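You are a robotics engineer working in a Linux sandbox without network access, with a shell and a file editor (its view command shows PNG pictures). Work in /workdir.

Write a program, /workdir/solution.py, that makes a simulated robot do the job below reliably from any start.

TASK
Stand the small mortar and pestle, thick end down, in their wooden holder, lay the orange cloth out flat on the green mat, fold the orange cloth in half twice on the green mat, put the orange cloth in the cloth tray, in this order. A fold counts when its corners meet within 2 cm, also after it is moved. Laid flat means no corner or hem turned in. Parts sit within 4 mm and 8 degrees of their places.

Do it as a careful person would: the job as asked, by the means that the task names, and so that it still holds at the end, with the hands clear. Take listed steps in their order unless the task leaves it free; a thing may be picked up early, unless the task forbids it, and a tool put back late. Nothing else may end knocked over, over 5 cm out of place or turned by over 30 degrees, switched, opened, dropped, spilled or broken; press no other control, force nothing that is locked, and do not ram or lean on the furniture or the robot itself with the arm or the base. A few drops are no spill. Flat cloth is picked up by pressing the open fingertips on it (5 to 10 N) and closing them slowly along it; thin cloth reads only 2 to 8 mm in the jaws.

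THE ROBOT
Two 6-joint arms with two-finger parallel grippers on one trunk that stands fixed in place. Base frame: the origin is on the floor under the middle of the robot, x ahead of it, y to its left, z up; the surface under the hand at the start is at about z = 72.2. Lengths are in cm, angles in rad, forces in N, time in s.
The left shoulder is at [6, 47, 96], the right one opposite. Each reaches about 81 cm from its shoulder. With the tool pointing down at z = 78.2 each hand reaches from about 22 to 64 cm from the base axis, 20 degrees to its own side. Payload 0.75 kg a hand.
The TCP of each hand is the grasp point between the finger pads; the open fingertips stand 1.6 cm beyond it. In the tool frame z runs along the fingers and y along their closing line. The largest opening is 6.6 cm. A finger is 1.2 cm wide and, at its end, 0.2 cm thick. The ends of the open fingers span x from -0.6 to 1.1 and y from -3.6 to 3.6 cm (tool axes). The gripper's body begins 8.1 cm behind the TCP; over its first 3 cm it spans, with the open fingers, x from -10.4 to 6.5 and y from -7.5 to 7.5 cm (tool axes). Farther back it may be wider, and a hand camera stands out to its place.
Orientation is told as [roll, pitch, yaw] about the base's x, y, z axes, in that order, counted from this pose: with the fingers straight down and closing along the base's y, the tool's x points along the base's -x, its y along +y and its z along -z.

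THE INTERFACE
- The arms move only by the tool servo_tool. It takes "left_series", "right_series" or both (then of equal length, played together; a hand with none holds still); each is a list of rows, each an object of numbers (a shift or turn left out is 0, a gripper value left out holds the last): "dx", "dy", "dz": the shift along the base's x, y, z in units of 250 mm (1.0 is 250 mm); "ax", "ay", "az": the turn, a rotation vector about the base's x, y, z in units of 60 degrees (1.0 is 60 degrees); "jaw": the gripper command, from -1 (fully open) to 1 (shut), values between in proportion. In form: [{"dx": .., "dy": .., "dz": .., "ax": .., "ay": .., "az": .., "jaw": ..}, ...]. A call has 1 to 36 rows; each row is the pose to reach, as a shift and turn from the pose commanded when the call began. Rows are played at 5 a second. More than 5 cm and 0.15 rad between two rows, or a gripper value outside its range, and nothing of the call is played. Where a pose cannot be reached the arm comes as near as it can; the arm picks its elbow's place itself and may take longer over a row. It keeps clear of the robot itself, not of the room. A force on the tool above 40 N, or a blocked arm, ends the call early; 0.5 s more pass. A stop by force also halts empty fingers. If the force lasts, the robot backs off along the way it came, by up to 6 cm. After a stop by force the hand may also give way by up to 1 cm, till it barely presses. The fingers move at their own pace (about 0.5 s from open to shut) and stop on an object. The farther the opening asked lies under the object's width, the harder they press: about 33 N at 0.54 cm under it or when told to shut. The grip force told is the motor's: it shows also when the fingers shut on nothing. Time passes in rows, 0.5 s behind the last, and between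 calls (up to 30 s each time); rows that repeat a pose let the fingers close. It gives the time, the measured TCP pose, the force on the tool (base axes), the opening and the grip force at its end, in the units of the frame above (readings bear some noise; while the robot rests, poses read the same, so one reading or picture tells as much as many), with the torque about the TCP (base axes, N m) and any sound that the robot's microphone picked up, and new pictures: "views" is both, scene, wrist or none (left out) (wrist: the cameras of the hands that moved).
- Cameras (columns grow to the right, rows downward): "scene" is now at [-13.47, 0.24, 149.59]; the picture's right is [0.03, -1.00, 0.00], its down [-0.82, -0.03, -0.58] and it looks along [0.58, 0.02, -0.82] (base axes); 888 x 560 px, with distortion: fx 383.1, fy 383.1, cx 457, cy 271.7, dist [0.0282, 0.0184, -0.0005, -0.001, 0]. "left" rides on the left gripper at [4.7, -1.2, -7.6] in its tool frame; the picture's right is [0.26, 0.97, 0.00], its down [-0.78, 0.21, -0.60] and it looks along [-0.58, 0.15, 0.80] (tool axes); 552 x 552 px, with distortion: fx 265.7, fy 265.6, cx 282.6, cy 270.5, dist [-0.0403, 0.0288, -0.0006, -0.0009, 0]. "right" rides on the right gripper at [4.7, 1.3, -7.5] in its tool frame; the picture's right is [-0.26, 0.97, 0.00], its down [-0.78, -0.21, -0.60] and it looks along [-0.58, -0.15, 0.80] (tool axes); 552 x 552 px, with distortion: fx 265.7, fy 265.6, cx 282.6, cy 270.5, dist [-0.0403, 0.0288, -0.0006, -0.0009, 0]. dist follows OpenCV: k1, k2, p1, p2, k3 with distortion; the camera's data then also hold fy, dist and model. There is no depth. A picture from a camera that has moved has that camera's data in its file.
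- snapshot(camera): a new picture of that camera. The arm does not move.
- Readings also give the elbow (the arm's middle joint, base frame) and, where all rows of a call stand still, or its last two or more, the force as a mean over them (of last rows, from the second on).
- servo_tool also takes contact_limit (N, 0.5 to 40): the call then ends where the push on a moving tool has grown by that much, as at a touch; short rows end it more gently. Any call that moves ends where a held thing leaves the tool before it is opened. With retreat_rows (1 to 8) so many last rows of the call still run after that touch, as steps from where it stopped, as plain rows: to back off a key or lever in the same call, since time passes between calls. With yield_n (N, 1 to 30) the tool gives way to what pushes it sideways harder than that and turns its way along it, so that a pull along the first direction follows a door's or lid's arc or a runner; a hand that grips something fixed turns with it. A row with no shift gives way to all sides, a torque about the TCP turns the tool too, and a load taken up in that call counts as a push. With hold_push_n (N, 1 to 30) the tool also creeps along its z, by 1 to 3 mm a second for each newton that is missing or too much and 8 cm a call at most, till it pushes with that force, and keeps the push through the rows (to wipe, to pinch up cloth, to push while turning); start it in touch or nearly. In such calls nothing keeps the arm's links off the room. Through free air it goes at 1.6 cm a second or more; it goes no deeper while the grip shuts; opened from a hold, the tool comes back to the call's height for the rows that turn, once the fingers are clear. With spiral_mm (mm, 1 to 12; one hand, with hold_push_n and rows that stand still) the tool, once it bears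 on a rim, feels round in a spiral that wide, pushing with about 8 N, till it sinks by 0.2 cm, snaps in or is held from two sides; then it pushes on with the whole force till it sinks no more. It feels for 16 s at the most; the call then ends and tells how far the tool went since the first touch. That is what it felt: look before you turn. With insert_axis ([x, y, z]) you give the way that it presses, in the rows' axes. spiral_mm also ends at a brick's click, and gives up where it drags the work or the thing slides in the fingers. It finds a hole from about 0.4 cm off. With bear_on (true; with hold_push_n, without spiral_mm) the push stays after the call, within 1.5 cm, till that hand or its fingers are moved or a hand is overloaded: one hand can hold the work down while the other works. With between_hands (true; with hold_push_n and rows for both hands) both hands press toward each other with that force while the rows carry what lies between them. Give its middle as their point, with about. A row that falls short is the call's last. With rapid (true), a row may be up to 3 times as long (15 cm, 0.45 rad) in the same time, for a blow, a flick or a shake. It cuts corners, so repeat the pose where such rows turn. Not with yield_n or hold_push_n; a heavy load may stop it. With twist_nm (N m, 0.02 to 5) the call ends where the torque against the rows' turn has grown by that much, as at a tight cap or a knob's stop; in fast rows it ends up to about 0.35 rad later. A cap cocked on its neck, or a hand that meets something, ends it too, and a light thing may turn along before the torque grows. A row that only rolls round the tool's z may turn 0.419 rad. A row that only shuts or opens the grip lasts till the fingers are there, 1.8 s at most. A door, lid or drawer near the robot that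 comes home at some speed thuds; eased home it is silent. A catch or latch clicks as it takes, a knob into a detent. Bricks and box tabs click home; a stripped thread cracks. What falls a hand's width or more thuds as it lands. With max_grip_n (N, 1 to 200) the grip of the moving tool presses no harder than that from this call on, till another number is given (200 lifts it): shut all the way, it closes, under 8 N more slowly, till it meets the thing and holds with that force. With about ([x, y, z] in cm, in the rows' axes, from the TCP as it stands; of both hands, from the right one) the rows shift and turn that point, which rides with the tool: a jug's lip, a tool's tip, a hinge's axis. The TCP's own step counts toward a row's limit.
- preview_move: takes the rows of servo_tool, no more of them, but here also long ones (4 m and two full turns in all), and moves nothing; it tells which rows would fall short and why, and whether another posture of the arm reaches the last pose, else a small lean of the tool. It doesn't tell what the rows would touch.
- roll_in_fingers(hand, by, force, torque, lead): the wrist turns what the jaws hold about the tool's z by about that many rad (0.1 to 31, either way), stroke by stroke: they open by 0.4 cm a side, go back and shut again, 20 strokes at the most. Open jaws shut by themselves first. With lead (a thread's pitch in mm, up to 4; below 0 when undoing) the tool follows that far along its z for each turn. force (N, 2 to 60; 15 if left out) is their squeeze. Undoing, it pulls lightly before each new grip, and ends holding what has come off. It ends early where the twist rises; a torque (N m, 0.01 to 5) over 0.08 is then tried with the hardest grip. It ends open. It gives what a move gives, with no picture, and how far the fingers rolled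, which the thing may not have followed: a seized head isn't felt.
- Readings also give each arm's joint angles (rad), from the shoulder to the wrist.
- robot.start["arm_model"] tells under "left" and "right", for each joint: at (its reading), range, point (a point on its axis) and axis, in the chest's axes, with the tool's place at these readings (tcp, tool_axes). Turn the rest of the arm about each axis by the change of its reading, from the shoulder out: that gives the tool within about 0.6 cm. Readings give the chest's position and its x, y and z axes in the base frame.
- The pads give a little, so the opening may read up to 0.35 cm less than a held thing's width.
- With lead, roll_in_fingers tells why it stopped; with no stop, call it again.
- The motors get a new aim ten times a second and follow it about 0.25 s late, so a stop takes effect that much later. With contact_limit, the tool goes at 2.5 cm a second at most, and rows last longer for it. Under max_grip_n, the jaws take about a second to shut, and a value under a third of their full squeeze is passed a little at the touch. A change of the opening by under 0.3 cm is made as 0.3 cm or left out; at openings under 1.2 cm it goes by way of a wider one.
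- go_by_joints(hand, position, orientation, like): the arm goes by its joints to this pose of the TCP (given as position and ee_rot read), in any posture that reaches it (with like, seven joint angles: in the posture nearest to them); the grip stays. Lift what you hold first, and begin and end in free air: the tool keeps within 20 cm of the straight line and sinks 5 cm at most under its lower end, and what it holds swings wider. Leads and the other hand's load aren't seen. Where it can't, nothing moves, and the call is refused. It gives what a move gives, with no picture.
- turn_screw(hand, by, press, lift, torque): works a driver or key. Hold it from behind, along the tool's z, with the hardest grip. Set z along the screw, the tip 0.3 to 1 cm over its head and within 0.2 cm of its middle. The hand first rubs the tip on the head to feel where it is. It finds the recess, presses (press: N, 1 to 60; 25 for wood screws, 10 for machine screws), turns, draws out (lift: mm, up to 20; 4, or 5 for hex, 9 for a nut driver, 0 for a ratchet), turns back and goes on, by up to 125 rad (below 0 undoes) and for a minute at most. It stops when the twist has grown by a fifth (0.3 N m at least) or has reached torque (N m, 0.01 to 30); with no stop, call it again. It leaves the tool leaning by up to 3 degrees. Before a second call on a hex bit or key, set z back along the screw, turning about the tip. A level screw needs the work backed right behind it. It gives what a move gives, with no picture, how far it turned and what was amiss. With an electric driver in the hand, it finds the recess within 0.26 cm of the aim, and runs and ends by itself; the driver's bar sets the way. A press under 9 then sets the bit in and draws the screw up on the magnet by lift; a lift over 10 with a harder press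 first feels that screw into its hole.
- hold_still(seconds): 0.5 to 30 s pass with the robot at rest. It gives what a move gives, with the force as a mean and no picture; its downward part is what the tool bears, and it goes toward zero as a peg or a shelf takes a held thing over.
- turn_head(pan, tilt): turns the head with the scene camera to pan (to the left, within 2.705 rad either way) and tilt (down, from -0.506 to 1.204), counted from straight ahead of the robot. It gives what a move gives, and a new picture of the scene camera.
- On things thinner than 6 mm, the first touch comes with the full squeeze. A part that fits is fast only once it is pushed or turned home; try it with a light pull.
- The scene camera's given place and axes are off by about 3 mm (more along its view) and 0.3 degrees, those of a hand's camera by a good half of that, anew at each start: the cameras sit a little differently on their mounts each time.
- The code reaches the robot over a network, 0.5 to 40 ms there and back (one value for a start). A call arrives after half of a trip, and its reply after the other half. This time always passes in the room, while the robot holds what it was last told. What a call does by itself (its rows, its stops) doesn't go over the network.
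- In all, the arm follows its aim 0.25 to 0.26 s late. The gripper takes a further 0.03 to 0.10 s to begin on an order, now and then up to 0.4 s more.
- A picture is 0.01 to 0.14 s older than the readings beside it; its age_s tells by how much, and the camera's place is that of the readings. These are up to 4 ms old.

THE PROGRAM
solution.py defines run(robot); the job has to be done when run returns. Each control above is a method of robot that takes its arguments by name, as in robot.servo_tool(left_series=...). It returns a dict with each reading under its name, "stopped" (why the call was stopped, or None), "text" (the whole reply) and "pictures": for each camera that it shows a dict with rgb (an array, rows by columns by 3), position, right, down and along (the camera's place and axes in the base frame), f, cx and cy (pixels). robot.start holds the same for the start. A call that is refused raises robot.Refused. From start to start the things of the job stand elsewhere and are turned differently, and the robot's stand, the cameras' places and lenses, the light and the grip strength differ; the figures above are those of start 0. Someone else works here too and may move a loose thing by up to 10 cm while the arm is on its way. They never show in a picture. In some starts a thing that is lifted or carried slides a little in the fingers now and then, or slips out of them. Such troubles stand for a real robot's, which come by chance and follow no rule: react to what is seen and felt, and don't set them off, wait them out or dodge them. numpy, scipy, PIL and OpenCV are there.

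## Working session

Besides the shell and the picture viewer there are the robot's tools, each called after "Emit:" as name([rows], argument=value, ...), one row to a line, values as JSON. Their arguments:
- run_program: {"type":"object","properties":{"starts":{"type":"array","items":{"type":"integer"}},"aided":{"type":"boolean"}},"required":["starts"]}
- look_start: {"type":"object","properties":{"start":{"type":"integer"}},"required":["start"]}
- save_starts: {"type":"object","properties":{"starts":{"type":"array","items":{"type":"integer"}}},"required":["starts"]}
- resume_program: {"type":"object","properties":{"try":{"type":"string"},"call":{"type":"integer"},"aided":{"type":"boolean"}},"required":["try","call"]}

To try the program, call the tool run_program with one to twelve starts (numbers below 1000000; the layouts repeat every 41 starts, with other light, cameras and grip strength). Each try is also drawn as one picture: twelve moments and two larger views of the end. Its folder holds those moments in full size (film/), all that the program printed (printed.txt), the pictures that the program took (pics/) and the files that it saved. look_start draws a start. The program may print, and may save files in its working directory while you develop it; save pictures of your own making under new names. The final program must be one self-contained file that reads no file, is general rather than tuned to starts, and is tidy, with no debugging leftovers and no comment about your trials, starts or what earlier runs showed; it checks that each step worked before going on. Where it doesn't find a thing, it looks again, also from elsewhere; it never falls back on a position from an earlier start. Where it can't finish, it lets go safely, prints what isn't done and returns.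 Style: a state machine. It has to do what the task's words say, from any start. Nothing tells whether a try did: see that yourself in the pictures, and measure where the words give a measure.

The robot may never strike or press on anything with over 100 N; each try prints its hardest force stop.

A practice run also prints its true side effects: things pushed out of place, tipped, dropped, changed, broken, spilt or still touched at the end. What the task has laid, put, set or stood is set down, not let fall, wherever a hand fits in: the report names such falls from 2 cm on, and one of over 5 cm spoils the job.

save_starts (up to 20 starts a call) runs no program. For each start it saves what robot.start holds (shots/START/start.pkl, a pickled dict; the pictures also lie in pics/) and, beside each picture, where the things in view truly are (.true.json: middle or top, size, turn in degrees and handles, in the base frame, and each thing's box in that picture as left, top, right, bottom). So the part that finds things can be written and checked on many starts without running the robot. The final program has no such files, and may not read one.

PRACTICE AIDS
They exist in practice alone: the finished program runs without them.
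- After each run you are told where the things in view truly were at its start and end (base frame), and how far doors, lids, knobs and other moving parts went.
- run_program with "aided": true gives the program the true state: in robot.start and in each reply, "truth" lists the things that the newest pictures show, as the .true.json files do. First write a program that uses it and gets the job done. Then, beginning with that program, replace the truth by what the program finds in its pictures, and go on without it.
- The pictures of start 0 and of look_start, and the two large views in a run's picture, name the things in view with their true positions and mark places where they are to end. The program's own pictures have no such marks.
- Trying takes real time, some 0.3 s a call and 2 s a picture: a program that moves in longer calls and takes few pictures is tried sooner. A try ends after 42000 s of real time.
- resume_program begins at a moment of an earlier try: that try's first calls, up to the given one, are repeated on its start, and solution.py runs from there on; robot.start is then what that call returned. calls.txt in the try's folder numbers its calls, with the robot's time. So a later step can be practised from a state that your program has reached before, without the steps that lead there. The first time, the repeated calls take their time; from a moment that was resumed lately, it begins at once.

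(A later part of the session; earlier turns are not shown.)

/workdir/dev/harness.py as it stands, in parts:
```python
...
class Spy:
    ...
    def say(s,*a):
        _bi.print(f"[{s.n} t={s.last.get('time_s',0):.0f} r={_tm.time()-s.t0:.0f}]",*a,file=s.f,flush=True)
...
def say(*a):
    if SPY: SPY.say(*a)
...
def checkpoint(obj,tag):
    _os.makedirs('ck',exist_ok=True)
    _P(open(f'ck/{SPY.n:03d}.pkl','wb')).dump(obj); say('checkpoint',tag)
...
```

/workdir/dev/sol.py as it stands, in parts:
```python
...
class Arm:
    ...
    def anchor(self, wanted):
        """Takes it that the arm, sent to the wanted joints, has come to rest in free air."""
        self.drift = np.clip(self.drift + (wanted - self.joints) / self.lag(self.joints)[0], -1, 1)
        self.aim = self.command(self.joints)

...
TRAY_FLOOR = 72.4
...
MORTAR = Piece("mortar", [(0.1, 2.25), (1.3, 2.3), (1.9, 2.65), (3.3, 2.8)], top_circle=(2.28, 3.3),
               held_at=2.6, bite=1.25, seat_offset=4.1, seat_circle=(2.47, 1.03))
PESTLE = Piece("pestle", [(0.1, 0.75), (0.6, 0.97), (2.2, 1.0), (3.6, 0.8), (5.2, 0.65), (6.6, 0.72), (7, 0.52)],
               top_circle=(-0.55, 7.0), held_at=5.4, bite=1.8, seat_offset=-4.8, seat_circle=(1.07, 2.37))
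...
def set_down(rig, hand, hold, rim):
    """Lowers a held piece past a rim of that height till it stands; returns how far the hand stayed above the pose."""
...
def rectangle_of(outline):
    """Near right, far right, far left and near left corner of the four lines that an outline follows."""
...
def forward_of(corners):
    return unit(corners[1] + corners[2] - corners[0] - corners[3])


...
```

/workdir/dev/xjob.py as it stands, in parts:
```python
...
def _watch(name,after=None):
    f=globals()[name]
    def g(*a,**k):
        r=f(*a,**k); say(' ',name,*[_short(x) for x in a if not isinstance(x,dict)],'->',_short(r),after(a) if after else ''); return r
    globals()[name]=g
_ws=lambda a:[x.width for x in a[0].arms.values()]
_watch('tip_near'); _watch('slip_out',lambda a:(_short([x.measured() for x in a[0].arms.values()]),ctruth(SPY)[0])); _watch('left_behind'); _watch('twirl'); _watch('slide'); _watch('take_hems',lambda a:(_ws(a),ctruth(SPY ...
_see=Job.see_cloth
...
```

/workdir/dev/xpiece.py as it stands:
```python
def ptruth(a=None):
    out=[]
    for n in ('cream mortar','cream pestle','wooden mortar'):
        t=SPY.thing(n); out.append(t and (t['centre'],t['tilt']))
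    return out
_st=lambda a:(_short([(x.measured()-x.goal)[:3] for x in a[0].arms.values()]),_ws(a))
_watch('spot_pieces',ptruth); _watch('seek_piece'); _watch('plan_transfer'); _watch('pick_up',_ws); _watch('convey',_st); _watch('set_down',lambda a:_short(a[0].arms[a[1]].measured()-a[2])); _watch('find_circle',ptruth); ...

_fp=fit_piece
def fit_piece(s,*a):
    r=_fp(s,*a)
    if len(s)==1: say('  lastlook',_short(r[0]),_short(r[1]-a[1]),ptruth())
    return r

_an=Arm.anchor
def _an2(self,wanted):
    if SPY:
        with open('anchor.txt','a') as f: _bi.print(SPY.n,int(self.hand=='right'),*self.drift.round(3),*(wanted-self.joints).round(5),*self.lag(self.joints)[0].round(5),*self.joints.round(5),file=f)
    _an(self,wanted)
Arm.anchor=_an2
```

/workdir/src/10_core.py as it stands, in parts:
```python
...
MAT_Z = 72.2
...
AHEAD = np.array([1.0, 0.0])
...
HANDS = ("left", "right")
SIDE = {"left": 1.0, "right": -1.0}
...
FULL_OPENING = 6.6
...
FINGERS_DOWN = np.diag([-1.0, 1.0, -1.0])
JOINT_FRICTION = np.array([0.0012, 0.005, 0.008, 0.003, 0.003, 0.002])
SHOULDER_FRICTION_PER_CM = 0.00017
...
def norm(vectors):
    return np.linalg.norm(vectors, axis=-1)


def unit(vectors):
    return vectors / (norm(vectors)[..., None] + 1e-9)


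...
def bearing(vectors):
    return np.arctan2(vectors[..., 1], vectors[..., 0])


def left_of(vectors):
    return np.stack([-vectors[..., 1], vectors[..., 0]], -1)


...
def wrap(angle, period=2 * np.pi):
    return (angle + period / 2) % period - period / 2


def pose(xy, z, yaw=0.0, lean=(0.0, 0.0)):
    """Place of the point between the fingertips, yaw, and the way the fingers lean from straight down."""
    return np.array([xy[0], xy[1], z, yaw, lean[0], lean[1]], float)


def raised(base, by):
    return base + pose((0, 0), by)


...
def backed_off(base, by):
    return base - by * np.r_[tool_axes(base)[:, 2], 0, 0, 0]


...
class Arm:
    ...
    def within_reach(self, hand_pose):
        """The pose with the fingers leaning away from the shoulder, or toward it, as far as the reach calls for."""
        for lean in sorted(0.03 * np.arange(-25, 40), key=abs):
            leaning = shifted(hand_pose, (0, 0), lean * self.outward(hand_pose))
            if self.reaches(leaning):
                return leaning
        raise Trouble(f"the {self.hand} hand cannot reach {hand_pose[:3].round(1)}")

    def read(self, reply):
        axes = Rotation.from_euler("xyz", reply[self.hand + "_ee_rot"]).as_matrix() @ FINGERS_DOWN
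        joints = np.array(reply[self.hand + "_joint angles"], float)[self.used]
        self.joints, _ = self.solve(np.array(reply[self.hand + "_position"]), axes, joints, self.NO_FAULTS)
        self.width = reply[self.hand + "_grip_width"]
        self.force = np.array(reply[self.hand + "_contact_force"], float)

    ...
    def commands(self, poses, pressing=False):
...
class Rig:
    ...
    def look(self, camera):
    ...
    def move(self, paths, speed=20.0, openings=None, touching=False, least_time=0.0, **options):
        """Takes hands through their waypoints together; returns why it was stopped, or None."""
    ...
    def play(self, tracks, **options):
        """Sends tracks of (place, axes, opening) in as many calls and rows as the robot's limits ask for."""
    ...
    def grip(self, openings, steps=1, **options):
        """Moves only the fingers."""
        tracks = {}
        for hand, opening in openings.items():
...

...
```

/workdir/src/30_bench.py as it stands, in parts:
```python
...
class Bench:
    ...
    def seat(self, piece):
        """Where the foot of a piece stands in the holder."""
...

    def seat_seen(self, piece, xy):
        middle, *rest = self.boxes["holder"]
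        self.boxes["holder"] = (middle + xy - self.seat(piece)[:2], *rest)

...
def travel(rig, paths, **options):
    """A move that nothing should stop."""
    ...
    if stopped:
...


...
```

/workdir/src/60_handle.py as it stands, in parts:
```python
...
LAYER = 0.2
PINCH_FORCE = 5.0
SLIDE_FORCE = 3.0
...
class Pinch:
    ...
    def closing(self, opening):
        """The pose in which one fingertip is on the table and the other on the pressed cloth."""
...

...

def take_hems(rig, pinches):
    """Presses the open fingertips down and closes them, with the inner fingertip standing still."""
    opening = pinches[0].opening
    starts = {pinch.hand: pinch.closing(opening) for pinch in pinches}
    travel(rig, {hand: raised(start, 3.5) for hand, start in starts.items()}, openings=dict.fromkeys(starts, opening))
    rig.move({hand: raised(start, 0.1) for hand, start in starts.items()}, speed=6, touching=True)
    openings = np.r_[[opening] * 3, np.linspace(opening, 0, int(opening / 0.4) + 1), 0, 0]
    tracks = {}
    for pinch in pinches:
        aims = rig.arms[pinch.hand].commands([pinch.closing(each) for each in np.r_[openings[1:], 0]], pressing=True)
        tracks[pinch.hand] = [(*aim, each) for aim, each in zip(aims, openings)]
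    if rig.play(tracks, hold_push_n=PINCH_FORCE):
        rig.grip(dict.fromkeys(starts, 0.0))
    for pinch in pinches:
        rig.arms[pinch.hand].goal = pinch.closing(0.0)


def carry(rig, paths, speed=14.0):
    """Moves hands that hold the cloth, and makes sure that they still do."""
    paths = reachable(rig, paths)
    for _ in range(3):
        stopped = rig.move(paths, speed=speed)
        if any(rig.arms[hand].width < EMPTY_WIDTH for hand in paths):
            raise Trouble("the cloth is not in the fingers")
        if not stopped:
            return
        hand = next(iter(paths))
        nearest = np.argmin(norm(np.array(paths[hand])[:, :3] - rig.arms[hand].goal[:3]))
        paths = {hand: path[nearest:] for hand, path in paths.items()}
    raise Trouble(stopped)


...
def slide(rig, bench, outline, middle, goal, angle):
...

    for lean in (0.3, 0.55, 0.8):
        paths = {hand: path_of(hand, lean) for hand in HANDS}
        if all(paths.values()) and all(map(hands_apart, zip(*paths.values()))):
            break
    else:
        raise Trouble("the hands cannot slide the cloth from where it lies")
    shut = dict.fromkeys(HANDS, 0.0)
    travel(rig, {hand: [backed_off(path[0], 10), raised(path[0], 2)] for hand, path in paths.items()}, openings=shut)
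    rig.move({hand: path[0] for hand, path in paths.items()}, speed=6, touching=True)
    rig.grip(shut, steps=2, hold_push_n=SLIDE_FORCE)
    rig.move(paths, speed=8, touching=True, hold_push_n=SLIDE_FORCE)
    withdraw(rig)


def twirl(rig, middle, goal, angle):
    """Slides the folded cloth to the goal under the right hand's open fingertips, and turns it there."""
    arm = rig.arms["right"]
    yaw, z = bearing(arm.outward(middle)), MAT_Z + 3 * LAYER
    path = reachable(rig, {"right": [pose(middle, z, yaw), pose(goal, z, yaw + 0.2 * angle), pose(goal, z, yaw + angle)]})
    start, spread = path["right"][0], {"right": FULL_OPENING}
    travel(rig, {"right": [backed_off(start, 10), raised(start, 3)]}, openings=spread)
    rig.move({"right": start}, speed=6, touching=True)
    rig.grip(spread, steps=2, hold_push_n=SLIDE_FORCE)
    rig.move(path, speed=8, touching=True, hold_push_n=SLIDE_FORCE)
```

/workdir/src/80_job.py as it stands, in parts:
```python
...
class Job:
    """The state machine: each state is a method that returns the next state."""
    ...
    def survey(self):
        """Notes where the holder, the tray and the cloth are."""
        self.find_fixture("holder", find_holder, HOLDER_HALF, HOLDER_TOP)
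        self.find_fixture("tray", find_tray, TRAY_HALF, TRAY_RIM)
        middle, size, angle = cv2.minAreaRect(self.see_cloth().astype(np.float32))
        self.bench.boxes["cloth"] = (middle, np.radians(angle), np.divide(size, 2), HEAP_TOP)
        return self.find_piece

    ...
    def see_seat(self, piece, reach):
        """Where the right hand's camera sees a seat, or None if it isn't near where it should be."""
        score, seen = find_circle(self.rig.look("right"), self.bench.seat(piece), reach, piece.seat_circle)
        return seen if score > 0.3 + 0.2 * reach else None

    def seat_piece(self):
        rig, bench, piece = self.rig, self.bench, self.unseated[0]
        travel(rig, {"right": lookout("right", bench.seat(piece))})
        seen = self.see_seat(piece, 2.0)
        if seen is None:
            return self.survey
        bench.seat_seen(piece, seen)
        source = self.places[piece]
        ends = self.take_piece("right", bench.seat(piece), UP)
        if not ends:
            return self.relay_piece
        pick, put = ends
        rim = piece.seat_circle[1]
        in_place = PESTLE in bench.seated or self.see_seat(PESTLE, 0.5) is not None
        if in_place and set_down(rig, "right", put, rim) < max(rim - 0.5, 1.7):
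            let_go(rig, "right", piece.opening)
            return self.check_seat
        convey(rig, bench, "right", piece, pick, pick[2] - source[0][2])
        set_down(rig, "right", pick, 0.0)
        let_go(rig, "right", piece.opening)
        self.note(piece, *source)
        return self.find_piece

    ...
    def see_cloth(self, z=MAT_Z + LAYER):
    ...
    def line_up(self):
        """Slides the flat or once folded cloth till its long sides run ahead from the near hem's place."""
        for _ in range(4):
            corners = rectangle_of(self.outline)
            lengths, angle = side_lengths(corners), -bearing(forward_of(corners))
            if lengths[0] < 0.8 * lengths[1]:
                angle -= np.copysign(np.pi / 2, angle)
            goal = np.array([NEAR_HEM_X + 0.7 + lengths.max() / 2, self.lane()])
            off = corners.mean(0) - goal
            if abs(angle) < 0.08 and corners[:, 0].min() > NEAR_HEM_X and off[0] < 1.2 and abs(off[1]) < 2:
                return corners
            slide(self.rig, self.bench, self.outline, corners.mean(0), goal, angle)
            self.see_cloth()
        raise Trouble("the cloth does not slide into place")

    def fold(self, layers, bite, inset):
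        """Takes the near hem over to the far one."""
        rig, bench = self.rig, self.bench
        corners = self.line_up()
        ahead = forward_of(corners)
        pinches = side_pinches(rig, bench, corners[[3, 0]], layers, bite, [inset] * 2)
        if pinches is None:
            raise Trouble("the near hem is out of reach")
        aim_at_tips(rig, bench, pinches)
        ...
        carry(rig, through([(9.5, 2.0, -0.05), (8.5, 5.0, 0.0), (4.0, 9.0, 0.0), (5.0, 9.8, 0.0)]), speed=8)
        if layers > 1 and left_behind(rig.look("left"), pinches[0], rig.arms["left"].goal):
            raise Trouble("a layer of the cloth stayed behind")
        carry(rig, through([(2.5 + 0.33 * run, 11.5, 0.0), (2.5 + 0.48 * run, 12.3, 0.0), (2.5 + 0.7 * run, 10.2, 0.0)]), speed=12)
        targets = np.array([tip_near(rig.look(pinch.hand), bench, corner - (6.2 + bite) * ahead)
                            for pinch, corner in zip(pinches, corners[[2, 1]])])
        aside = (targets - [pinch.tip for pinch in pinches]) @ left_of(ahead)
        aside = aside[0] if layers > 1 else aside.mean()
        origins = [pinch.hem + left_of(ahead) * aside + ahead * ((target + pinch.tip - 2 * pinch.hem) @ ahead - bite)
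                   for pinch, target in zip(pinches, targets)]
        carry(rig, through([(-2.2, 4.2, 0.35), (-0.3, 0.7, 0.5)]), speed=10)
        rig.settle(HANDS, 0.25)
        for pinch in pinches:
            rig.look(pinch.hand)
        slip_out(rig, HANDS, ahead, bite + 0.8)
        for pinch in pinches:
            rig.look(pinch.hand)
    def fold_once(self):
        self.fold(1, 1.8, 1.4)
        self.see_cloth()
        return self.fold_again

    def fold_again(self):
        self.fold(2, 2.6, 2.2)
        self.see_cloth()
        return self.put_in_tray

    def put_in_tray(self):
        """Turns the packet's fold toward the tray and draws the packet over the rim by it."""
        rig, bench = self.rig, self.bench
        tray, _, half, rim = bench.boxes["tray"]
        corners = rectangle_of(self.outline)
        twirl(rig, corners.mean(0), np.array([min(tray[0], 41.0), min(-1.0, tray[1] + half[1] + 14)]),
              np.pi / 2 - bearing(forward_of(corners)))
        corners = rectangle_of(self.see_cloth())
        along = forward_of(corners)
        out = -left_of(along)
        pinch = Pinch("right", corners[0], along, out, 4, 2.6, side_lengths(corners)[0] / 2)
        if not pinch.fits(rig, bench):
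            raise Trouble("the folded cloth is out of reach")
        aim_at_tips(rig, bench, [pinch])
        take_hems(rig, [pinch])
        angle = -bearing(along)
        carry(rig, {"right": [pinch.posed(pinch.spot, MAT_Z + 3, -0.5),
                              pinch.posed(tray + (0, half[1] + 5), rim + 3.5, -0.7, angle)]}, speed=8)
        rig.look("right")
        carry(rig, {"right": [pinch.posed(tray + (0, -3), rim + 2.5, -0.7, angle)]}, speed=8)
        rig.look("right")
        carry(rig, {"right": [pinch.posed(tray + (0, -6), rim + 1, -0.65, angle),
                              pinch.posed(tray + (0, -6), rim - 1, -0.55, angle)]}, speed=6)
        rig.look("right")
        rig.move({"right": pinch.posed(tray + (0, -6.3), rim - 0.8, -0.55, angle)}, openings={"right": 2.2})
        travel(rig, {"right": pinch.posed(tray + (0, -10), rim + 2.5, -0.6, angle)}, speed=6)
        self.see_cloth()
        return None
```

```bash
cd /workdir; dev/lg '054*' "STOP|TROUB|set_down|seated_at|TEXT [^e]|Error" 160
```

```text
== 054_start1
[62 t=69 r=78] set_down left [28.03, -0.01, 73.46, -0.26, 0.0, 0.0] 0.0 -> 0.09 [-0.01, -0.25, 0.09, -0.0, 0.0, -0.01]
[98 t=108 r=114] set_down right [23.23, -19.25, 74.33, 0.26, -0.14, -0.04] 1.03 -> -0.03 [0.03, 0.06, -0.03, -0.01, 0.0, 0.0]
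[105 t=116 r=123] seated_at ['', ''] mortar -> [23.33, -19.16] 
[120 t=133 r=138] STOPPED stopped in row 5 left hand: the held thing left the tool; the commanded pose is now the measured one
[120 t=133 r=138] TROUBLE the pestle slipped out of the fingers
[149 t=166 r=172] set_down left [28.06, -0.02, 75.88, -0.26, 0.0, 0.0] 0.0 -> -0.11 [-0.14, 0.08, -0.11, 0.0, -0.0, 0.0]
[188 t=208 r=215] set_down right [23.27, -28.28, 76.4, 0.26, 0.0, 0.0] 2.37 -> 0.07 [0.08, -0.02, 0.07, -0.0, 0.0, 0.0]
[195 t=216 r=223] seated_at ['', ''] pestle -> [23.23, -28.34] 
== 054_start10
[61 t=72 r=83] set_down left [28.04, -0.01, 73.47, -0.26, 0.0, 0.0] 0.0 -> 0.02 [-0.05, 0.03, 0.02, -0.01, -0.0, 0.0]
[95 t=109 r=119] set_down right [28.41, -19.28, 74.25, 0.26, 0.0, 0.0] 1.03 -> -0.13 [0.19, 0.15, -0.13, -0.0, 0.01, 0.01]
[102 t=118 r=127] seated_at ['', ''] mortar -> [28.58, -19.12] 
[123 t=142 r=151] set_down left [27.97, 0.01, 75.71, -0.26, 0.0, 0.0] 0.0 -> -0.1 [-0.08, 0.05, -0.1, 0.0, 0.0, 0.0]
[158 t=181 r=188] set_down right [28.53, -28.24, 76.43, 0.26, 0.0, 0.0] 2.37 -> -0.16 [0.05, -0.01, -0.16, -0.0, -0.0, -0.0]
[165 t=189 r=196] seated_at ['', ''] pestle -> [28.43, -28.36] 
== 054_start2
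[63 t=73 r=88] set_down left [27.94, 0.02, 73.51, -0.26, 0.0, 0.0] 0.0 -> -0.09 [0.1, -0.16, -0.09, 0.01, 0.0, -0.01]
[97 t=114 r=127] set_down right [23.05, -34.09, 74.26, 0.26, -0.14, -0.04] 1.03 -> -0.07 [0.02, -0.07, -0.07, -0.0, -0.0, 0.0]
[104 t=122 r=135] seated_at ['', ''] mortar -> [23.36, -34.13] 
[125 t=147 r=167] set_down left [28.11, -0.03, 75.76, -0.26, 0.0, 0.0] 0.0 -> 0.12 [0.08, -0.13, 0.12, 0.0, 0.0, -0.0]
[136 t=164 r=182] TEXT right hand would fall short: row 5 row 5: the arm would meet the robot's body; short by 2.0 cm and 0.0 rad; another posture of the arm re
[159 t=192 r=212] set_down right [27.79, -0.02, 76.1, 0.26, -0.14, -0.04] 0.0 -> -0.11 [0.21, 0.2, -0.11, -0.01, 0.0, 0.01]
[169 t=205 r=224] TEXT right hand would fall short: row 5 row 5: the arm would meet the robot's body; short by 2.4 cm and 0.0 rad; another posture of the arm re
[198 t=234 r=252] set_down right [23.13, -43.25, 76.62, 0.26, -0.14, -0.04] 2.37 -> -0.11 [-0.11, -0.14, -0.11, 0.0, -0.01, 0.0]
[205 t=243 r=260] seated_at ['', ''] pestle -> [23.31, -43.36] 
== 054_start3
[55 t=63 r=75] set_down left [27.96, 0.01, 73.47, -0.26, 0.0, 0.0] 0.0 -> 0.08 [-0.07, -0.03, 0.08, -0.01, -0.0, 0.0]
[90 t=104 r=115] set_down right [23.45, -24.43, 74.29, 0.26, -0.14, -0.04] 1.03 -> -0.06 [-0.06, 0.05, -0.06, 0.0, 0.0, -0.0]
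[97 t=111 r=123] seated_at ['', ''] mortar -> [23.7, -24.29] 
[120 t=136 r=146] set_down left [28.06, -0.02, 75.78, -0.26, 0.0, 0.0] 0.0 -> -0.05 [-0.09, -0.18, -0.05, -0.0, 0.0, -0.01]
[159 t=179 r=187] set_down right [23.73, -33.32, 76.39, 0.26, 0.0, 0.0] 2.37 -> 0.02 [-0.01, -0.02, 0.02, 0.0, -0.0, -0.0]
[166 t=186 r=194] seated_at ['', ''] pestle -> [23.79, -33.35] 
== 054_start4
[60 t=68 r=78] set_down left [27.97, 0.01, 73.53, -0.26, 0.0, 0.0] 0.0 -> 0.05 [-0.12, 0.07, 0.05, -0.0, -0.0, 0.01]
[96 t=110 r=119] set_down right [22.62, -34.47, 74.38, 0.26, -0.14, -0.04] 1.03 -> -0.06 [-0.09, -0.18, -0.06, 0.0, -0.0, -0.0]
[103 t=118 r=127] seated_at ['', ''] mortar -> [22.74, -34.59] 
[124 t=141 r=150] set_down left [28.05, -0.01, 75.83, -0.26, 0.0, 0.0] 0.0 -> -0.13 [-0.07, 0.12, -0.13, -0.0, -0.0, 0.01]
[135 t=159 r=165] TEXT right hand would fall short: row 5 row 5: the arm would meet the robot's body; short by 3.5 cm and 0.017 rad; another posture of the arm 
[165 t=187 r=194] set_down right [22.58, -43.57, 76.72, 0.26, -0.14, -0.04] 2.37 -> -0.02 [-0.09, -0.16, -0.02, 0.0, -0.0, -0.0]
[172 t=195 r=200] seated_at ['', ''] pestle -> [22.64, -43.69] 
== 054_start5
[56 t=64 r=73] set_down left [28.02, -0.01, 73.49, -0.26, 0.0, 0.0] 0.0 -> 0.02 [0.03, -0.06, 0.02, -0.0, 0.0, -0.0]
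[89 t=103 r=112] set_down right [23.63, -34.31, 74.29, 0.26, -0.14, -0.04] 1.03 -> -0.1 [-0.03, 0.01, -0.1, -0.0, -0.0, -0.0]
[96 t=110 r=120] seated_at ['', ''] mortar -> [23.71, -34.39] 
[119 t=134 r=142] set_down left [28.04, -0.01, 75.83, -0.26, 0.0, 0.0] 0.0 -> -0.22 [0.08, -0.12, -0.22, 0.0, 0.0, -0.0]
[130 t=150 r=157] TEXT right hand would fall short: row 5 row 5: the arm would meet the robot's body; short by 2.5 cm and 0.0 rad; another posture of the arm re
[158 t=178 r=184] set_down right [23.7, -43.39, 76.66, 0.26, -0.14, -0.04] 2.37 -> -0.55 [-0.03, 0.05, -0.55, -0.0, 0.0, -0.0]
[165 t=185 r=191] seated_at ['', ''] pestle -> [23.81, -43.3] 
```

```bash
cd /workdir; grep -h " 0.5 \[1.07" runs/054*/log.txt | cut -c1-100 | awk '{print $7,$5,$6,$12,$13,$14}' | tr '\n' ';'; echo; grep -E "^\[(11[0-9]|12[0-9]|13[0-9]) " runs/054_start1/log.txt | grep -E "spot|lastl|pick_up" | cut -c1-220; sed -n '118,121p' runs/054_start1/trace.txt; sed -n '145,158p' runs/054_start5/trace.txt;  python3 - <<'E'
import numpy as np,glob
np.set_printoptions(precision=2,suppress=True,linewidth=200)
for f in sorted(glob.glob('/workdir/runs/054*/anchor.txt')):
    A=np.loadtxt(f)
    for h in (0,1):
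        B=A[(A[:,1]==h)][1:]; d,e,fr=B[:,2:8],B[:,8:14],B[:,14:20]
        after=np.clip(d+e/fr,-1,1); dd=d[1:]-after[:-1]; e=e[1:]; fr=fr[1:]; mv=np.abs(np.diff(B[:,20:],axis=0)).max(1)
        o=[]
        for small in (0,1):
            m=(np.abs(dd)>1.2)&((mv<0.06)==small)[:,None]
            o.append(np.array([np.median((1+e/dd/fr)[m[:,j],j]) if m[:,j].any() else np.nan for j in range(6)]))
        print(f[14:25],h,*o,(e[mv<0.06].std(0)*1000))
E
```

```text
72.8] [23.19, -28.12, [0.99, [23.23, -28.36]];72.8] [23.27, -28.28, [0.67, [23.19, -28.32]];72.8] [28.47, -28.2, [0.99, [28.31, -28.44]];72.8] [28.47, -28.26, [0.6, [28.43, -28.22]];72.8] [23.03, -42.92, [0.99, [23.31, -43.08]];72.8] [23.35, -43.14, [0.36, [23.11, -43.14]];72.8] [23.39, -43.18, [0.47, [23.19, -43.26]];72.8] [23.31, -33.27, [0.99, [23.75, -33.51]];72.8] [23.77, -33.31, [0.69, [23.61, -33.27]];72.8] [22.7, -43.31, [0.99, [22.7, -43.55]];72.8] [22.7, -43.53, [0.64, [22.58, -43.57]];72.8] [23.55, -43.16, [0.99, [23.83, -43.04]];72.8] [23.79, -43.36, [0.5, [23.59, -43.4]];
[110 t=122 r=129]   spot_pieces ['', '']  [27.52, 50.81] -> {'pestle': [[27.58, 50.87, 72.0], [0.0, 0.0, 1.0]]} [([23.0, -19.2, 74.5], 0), ([26.9, 50.8, 75.5], 0), ([23.0, -23.5, 73.7], 0)]
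[115 t=126 r=132]   lastlook 0.6 [-0.09, 0.02, 0.0] [([23.0, -19.2, 74.5], 0), ([26.9, 50.8, 75.5], 0), ([23.0, -23.5, 73.7], 0)]
[119 t=131 r=137]   pick_up   left pestle [[27.58, 50.87, 72.0], [0.0, 0.0, 1.0]] [27.58, 50.87, 75.6, -0.26, 0.0, 0.0] -> [0.06, 0.0, -0.07] [1.39, 6.61]
[131 t=144 r=152]   spot_pieces ['', '']  [28.03, 50.69] -> {'pestle': [[28.09, 51.33, 72.0], [0.0, 0.0, 1.0]]} [([23.0, -19.2, 74.5], 0), ([27.4, 51.3, 75.5], 0), ([23.0, -23.5, 73.7], 0)]
[137 t=149 r=157]   lastlook 0.64 [-0.06, 0.04, 0.0] [([23.0, -19.2, 74.5], 0), ([27.4, 51.3, 75.5], 0), ([23.0, -23.5, 73.7], 0)]
118 servo_tool 130.4 | l [27.29, 50.63, 77.17] F[0.1, 0.6, 0.4] w1.39 
119 servo_tool 131.2 | l [27.29, 50.63, 77.17] F[0.8, -0.1, 0.5] w1.39 
120 servo_tool 133.2 | l [27.68, 50.42, 86.36] F[-3.2, 0.2, 1.2] w0.0 
121 servo_tool 134.4 | l [27.68, 50.42, 86.36] F[-1.9, -0.6, 0.8] w0.4 
145 servo_tool 168.1 | r [23.17, -43.7, 82.2] F[2.5, 0.2, 4.2] w1.47 
146 servo_tool 168.8 | r [23.18, -43.67, 81.87] F[1.3, 1.3, 4.7] w1.47 
147 servo_tool 169.5 | r [23.12, -43.68, 81.46] F[1.0, 0.0, 3.0] w1.47 
148 servo_tool 170.4 | r [23.23, -43.63, 81.11] F[-2.6, -0.3, 2.8] w1.47 
149 servo_tool 171.1 | r [23.31, -43.65, 80.8] F[1.8, -0.4, 3.6] w1.47 
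150 servo_tool 171.8 | r [23.12, -43.69, 80.44] F[1.7, 0.7, 3.9] w1.47 
151 servo_tool 172.5 | r [23.29, -43.68, 80.09] F[-4.6, 0.1, 3.4] w1.47 
152 servo_tool 173.2 | r [23.45, -43.66, 79.82] F[2.0, 1.0, 4.0] w1.47 
153 servo_tool 174.0 | r [23.14, -43.71, 79.34] F[1.1, 0.5, 4.3] w1.47 
154 servo_tool 174.7 | r [23.23, -43.71, 78.99] F[-4.7, -0.8, 3.8] w1.47 
155 servo_tool 175.4 | r [23.29, -43.72, 78.68] F[-5.0, -1.4, 3.2] w1.47 
156 servo_tool 176.1 | r [23.34, -43.61, 78.39] F[-1.5, -1.0, 4.0] w1.47 
157 servo_tool 176.9 | r [23.3, -43.6, 78.04] F[2.5, 0.5, 3.9] w1.47 
158 servo_tool 177.6 | r [23.29, -43.63, 77.84] F[0.7, 1.9, 21.9] w1.47 
054_start1/ 0 [2.86 0.93 0.77 0.36 1.08 1.87] [2.27 1.34 0.87 1.96 1.66  nan] [2.45 2.9  4.7  1.64 4.73 5.83]
054_start1/ 1 [2.52 0.77 1.04 0.36 1.34 1.88] [4.89 1.14 0.81 0.5   nan 7.35] [3.34 4.62 7.39 3.09 5.78 4.44]
054_start10 0 [1.45 0.87 0.79 1.6  0.43 0.62] [ 1.45  1.22  0.84 -0.41  0.66  0.86] [1.3  2.11 3.81 3.34 4.67 6.67]
054_start10 1 [2.81 0.95 1.17 0.93 1.59 1.63] [1.92 1.16 1.12 1.53 1.01  nan] [1.33 4.05 6.23 2.91 5.28 5.33]
054_start2/ 0 [1.2  0.84 0.92 2.05 1.86 0.58] [ nan 1.18 0.57 1.04 1.5  1.5 ] [2.11 3.63 7.23 2.91 6.44 4.76]
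054_start2/ 1 [2.83 0.8  0.87 1.12 1.05 1.77] [  nan  1.28  0.75  0.74 -0.32  0.11] [2.54 6.25 9.76 2.52 5.87 3.61]
054_start3/ 0 [3.78 0.92 0.9  1.34 1.3  1.83] [ 2.4   1.54  1.28 -0.26  1.53  1.71] [2.03 4.51 7.9  4.01 6.87 6.45]
054_start3/ 1 [2.24 0.95 0.77 0.82 0.53 1.56] [3.21 1.3  1.2  0.87 1.23  nan] [2.75 7.16 6.24 3.11 5.5  4.2 ]
054_start4/ 0 [2.7  1.02 1.1  1.21 1.3  1.69] [ 1.45  1.4   0.26  0.16 -0.46  0.6 ] [1.71 6.19 7.87 2.02 8.87 2.84]
054_start4/ 1 [2.24 0.95 0.63 0.94 0.86 1.01] [ nan 1.13 0.76 1.11 1.54 1.23] [1.37 2.65 5.53 2.42 4.35 3.17]
054_start5/ 0 [2.49 0.92 1.02 0.56 2.01 2.31] [0.76 1.13 0.9  0.55 1.53 1.34] [1.04 1.72 4.27 2.54 4.29 3.26]
054_start5/ 1 [2.82 0.93 0.88 1.52 0.5  2.25] [ 3.37  1.2   1.22 -0.01   nan  0.46] [3.27 4.65 6.88 3.1  6.04 4.72]<stdin>:11: RuntimeWarning: divide by zero encountered in divide
```

```bash
cd /workdir
python3 - <<'E'
p='src/10_core.py'; s=open(p).read()
s=s.replace("np.array([0.0012, 0.005, 0.008, 0.003, 0.003, 0.002])","np.array([0.0028, 0.005, 0.0075, 0.003, 0.003, 0.003])")
open(p,'w').write(s)
p='src/30_bench.py'; s=open(p).read()
s=s.replace('''    def seat_seen(''','''    def circle_at(self, piece):
        """The circle that shows at a piece's seat."""
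        return piece.top_circle if piece in self.seated else piece.seat_circle

    def seat_seen(''')
open(p,'w').write(s)
p='src/80_job.py'; s=open(p).read()
s=s.replace('''reach, piece.seat_circle)
        return seen if score > 0.3 + 0.2 * reach else None''','''reach, self.bench.circle_at(piece))
        return seen if score > 0.4 + 0.15 * reach else None''')
s=s.replace('''        in_place = PESTLE in bench.seated or self.see_seat(PESTLE, 0.5) is not None
''','''        in_place = self.see_seat(PESTLE if piece is MORTAR else MORTAR, 0.6) is not None
''')
s=s.replace("angle -= np.copysign(np.pi / 2, angle)","angle += np.pi / 2")
s=s.replace("((target + pinch.tip - 2 * pinch.hem) @ ahead - bite)","((target + pinch.tip - 2 * pinch.hem) @ ahead - bite + extra)")
s=s.replace("def fold(self, layers, bite, inset):","def fold(self, layers, bite, inset, extra):")
s=s.replace("self.fold(1, 1.8, 1.4)","self.fold(1, 1.8, 1.4, 0.0)").replace("self.fold(2, 2.6, 2.2)","self.fold(2, 2.6, 2.2, 0.8)")
s=s.replace('''        self.see_cloth()
        return self.put_in_tray
''','''        corners = rectangle_of(self.see_cloth())
        ahead = forward_of(corners)
        iron(self.rig, "left", corners[2] - 7.5 * ahead - 2 * left_of(ahead), ahead)
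        self.see_cloth()
        return self.put_in_tray
''')
a=s.index('    def put_in_tray')
s=s[:a]+'''    def put_in_tray(self):
        """Turns the packet's fold toward the tray and draws the packet over the rim by it."""
        rig, bench = self.rig, self.bench
        tray, _, half, rim = bench.boxes["tray"]
        corners = rectangle_of(self.outline)
        twirl(rig, corners.mean(0), np.array([min(tray[0], 41.0), min(-1.0, tray[1] + half[1] + 14)]),
              np.pi / 2 + 0.15 - bearing(forward_of(corners)))
        corners = rectangle_of(self.see_cloth())
        along = unit(corners[1] - corners[0])
        start = astride(rig, "right", corners[:2].mean(0) + left_of(along), along, MAT_Z + 2 * LAYER)
        touch_down(rig, {"right": start}, FULL_OPENING)
        work_fingers(rig, {"right": lambda opening: start}, 0.0, 6.0)
        rig.look("right")

        def at(aside, z):
            return astride(rig, "right", tray + (0, aside), AHEAD, z)

        carry(rig, {"right": [start + pose(-left_of(along), 2.1), at(half[1] + 3, rim + 2)]}, speed=8)
        carry(rig, {"right": [at(-4.5, rim + 1.5), at(-6.5, rim + 0.5), at(-6.5, TRAY_FLOOR + 0.9)]}, speed=8)
        work_fingers(rig, {"right": lambda opening: at(-6.5, TRAY_FLOOR + 0.6)}, FULL_OPENING, SLIDE_FORCE)
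        self.see_cloth()
        return None


'''
open(p,'w').write(s)

p='src/60_handle.py'; s=open(p).read()
a=s.index('def take_hems'); b=s.index('def carry')
s=s[:a]+'''def astride(rig, hand, middle, way, z):
    """The pose in which the fingers close along a way."""
    usual = -0.8 * SIDE[hand]
    return rig.arms[hand].within_reach(pose(middle, z, usual + wrap(bearing(left_of(way)) - usual, np.pi)))


def touch_down(rig, starts, opening):
    """Brings the fingertips down on the cloth."""
    far = any(norm((rig.arms[hand].goal - start)[:3]) > 9 for hand, start in starts.items())
    travel(rig, {hand: [backed_off(start, 10)] * far + [raised(start, 3.5)] for hand, start in starts.items()},
           openings=dict.fromkeys(starts, opening))
    rig.move({hand: raised(start, 0.1) for hand, start in starts.items()}, speed=6, touching=True)


def work_fingers(rig, posing, end, force):
    """Closes or spreads pressed fingertips slowly; posing gives each hand's pose for an opening."""
    start = rig.arms[next(iter(posing))].opening
    openings = np.r_[[start] * 3, np.linspace(start, end, int(abs(end - start) / 0.4) + 1), end, end]
    tracks = {}
    for hand, pose_at in posing.items():
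        aims = rig.arms[hand].commands([pose_at(each) for each in np.r_[openings[1:], end]], pressing=True)
        tracks[hand] = [(*aim, each) for aim, each in zip(aims, openings)]
    if rig.play(tracks, hold_push_n=force):
        rig.grip(dict.fromkeys(posing, end), steps=1 + int(end))
    for hand, pose_at in posing.items():
        rig.arms[hand].goal = pose_at(end)


def take_hems(rig, pinches):
    opening = pinches[0].opening
    touch_down(rig, {pinch.hand: pinch.closing(opening) for pinch in pinches}, opening)
    work_fingers(rig, {pinch.hand: pinch.closing for pinch in pinches}, 0.0, PINCH_FORCE)


def iron(rig, hand, planted, way):
    """Holds the cloth down with one fingertip while the other smooths its top layer along a way."""
    def posed(opening):
        return astride(rig, hand, planted + way * opening / 2, way, MAT_Z + 2 * LAYER)

    touch_down(rig, {hand: posed(1.3)}, 1.3)
    work_fingers(rig, {hand: posed}, FULL_OPENING, SLIDE_FORCE)


'''+s[b:]
s=s.replace('''    travel(rig, {hand: [backed_off(path[0], 10), raised(path[0], 2)] for hand, path in paths.items()}, openings=shut)
    rig.move({hand: path[0] for hand, path in paths.items()}, speed=6, touching=True)
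''','''    touch_down(rig, {hand: path[0] for hand, path in paths.items()}, 0.0)
''')
s=s.replace('''    start, spread = path["right"][0], {"right": FULL_OPENING}
    travel(rig, {"right": [backed_off(start, 10), raised(start, 3)]}, openings=spread)
    rig.move({"right": start}, speed=6, touching=True)
    rig.grip(spread, steps=2''','''    touch_down(rig, {"right": path["right"][0]}, FULL_OPENING)
    rig.grip({"right": FULL_OPENING}, steps=2''')
open(p,'w').write(s)
p='dev/xjob.py'; s=open(p).read()
s=s.replace("_watch('twirl');","_watch('twirl'); _watch('iron');")
open(p,'w').write(s)
E
cat > dev/e22.py <<'E'
def main(robot):
    job=Job(robot); state=job.set_up; n=0; nc=0
    for k in range(80):
        if state is None: break
        name=state.__name__
        checkpoint((job,name),name)
        nc+=name in('draw_out','spread')
        if nc>9: break
        try: state=state()
        except (Trouble,robot.Refused) as e:
            say('TROUBLE',e); n+=1; job.rig.look('scene')
            if n>5 or name in('fold_again','put_in_tray'): break
            job.rig.grip(dict.fromkeys(HANDS,FULL_OPENING),steps=3)
            state=job.survey if job.unseated else job.judge_cloth
E
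dev/build.sh dev/xcloth.py dev/xjob.py dev/xpiece.py dev/e22.py; cat dev/top.py dev/lg
```

```text
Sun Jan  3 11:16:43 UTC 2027
# top.py scale run.. : top-down scene views at every LOOK
from vw import *
import re
def topview(v,c=(40,10),half=(22,36),s=4,z=72.4,mark=True):
    xs=c[0]+half[0]-np.arange(int(2*half[0]*s))/s; ys=c[1]+half[1]-np.arange(int(2*half[1]*s))/s
    G=np.stack(np.meshgrid(xs,ys,[z],indexing='ij'),-1)[:,:,0]
    im=np.ascontiguousarray(sample(v.rgb,v.pixels(G),cv2.INTER_CUBIC))
    f=lambda p:pt(((ys[0]-p[1])*s,(xs[0]-p[0])*s))
    t=thing(v,'orange cloth')
    if t and mark:
        for i,p in enumerate(t['own_corners']): cv2.circle(im,f(p),3,[(255,0,0),(0,0,255),(0,0,0),(255,0,255)][i],-1 if s<7 else 1)
    return im,f
def centre(v):
    b=Bench(np.array([39.,0,0])); m=find_mat(v)
    if m is not None: b.mat=m
    b.boxes['holder']=(b.mat[:2]+(-13.5,-31.5),0,(4,8.5),80)
    o=cloth_outline(v,b); return (40,0) if o is None else (41,(o[:,1].min()+o[:,1].max())/2)
if __name__=='__main__':
    s=float(sys.argv[1]); cols=int(sys.argv[2]); ims=[]
    for d in [d for a in sys.argv[3:] for d in sorted(glob.glob('/workdir/runs/'+a),key=lambda d:int(d.split('start')[-1]))]:
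        ns=[int(m) for m in re.findall(r'\[(\d+) t=[^\]]*\] '+os.environ.get('TAG','LOOK'),open(d+'/log.txt').read())]
        for k,n in list(enumerate(ns))[int(os.environ.get('FROM',1)):]:
            fs=[f for f in sorted(glob.glob(d+'/v/*_scene.pkl')) if int(f.split('/')[-1].split('_')[0])<=n]
            v=load(fs[-1]); im,f=topview(v,centre(v),(21,23),s); cv2.putText(im,f"{d.split('start')[-1]}.{k}",(2,12),0,0.45,(255,255,0),1); ims.append(im)
    mont(ims,cols=cols)
#!/bin/bash
# lg RUN [pattern]
for d in /workdir/runs/$1; do echo "== $(basename $d)"; grep -E "${2:-.}" $d/log.txt | sed -E 's/np.float64//g; s/array//g; s/ +/ /g; s/[()]//g' | cut -c1-${3:-220}; done
```

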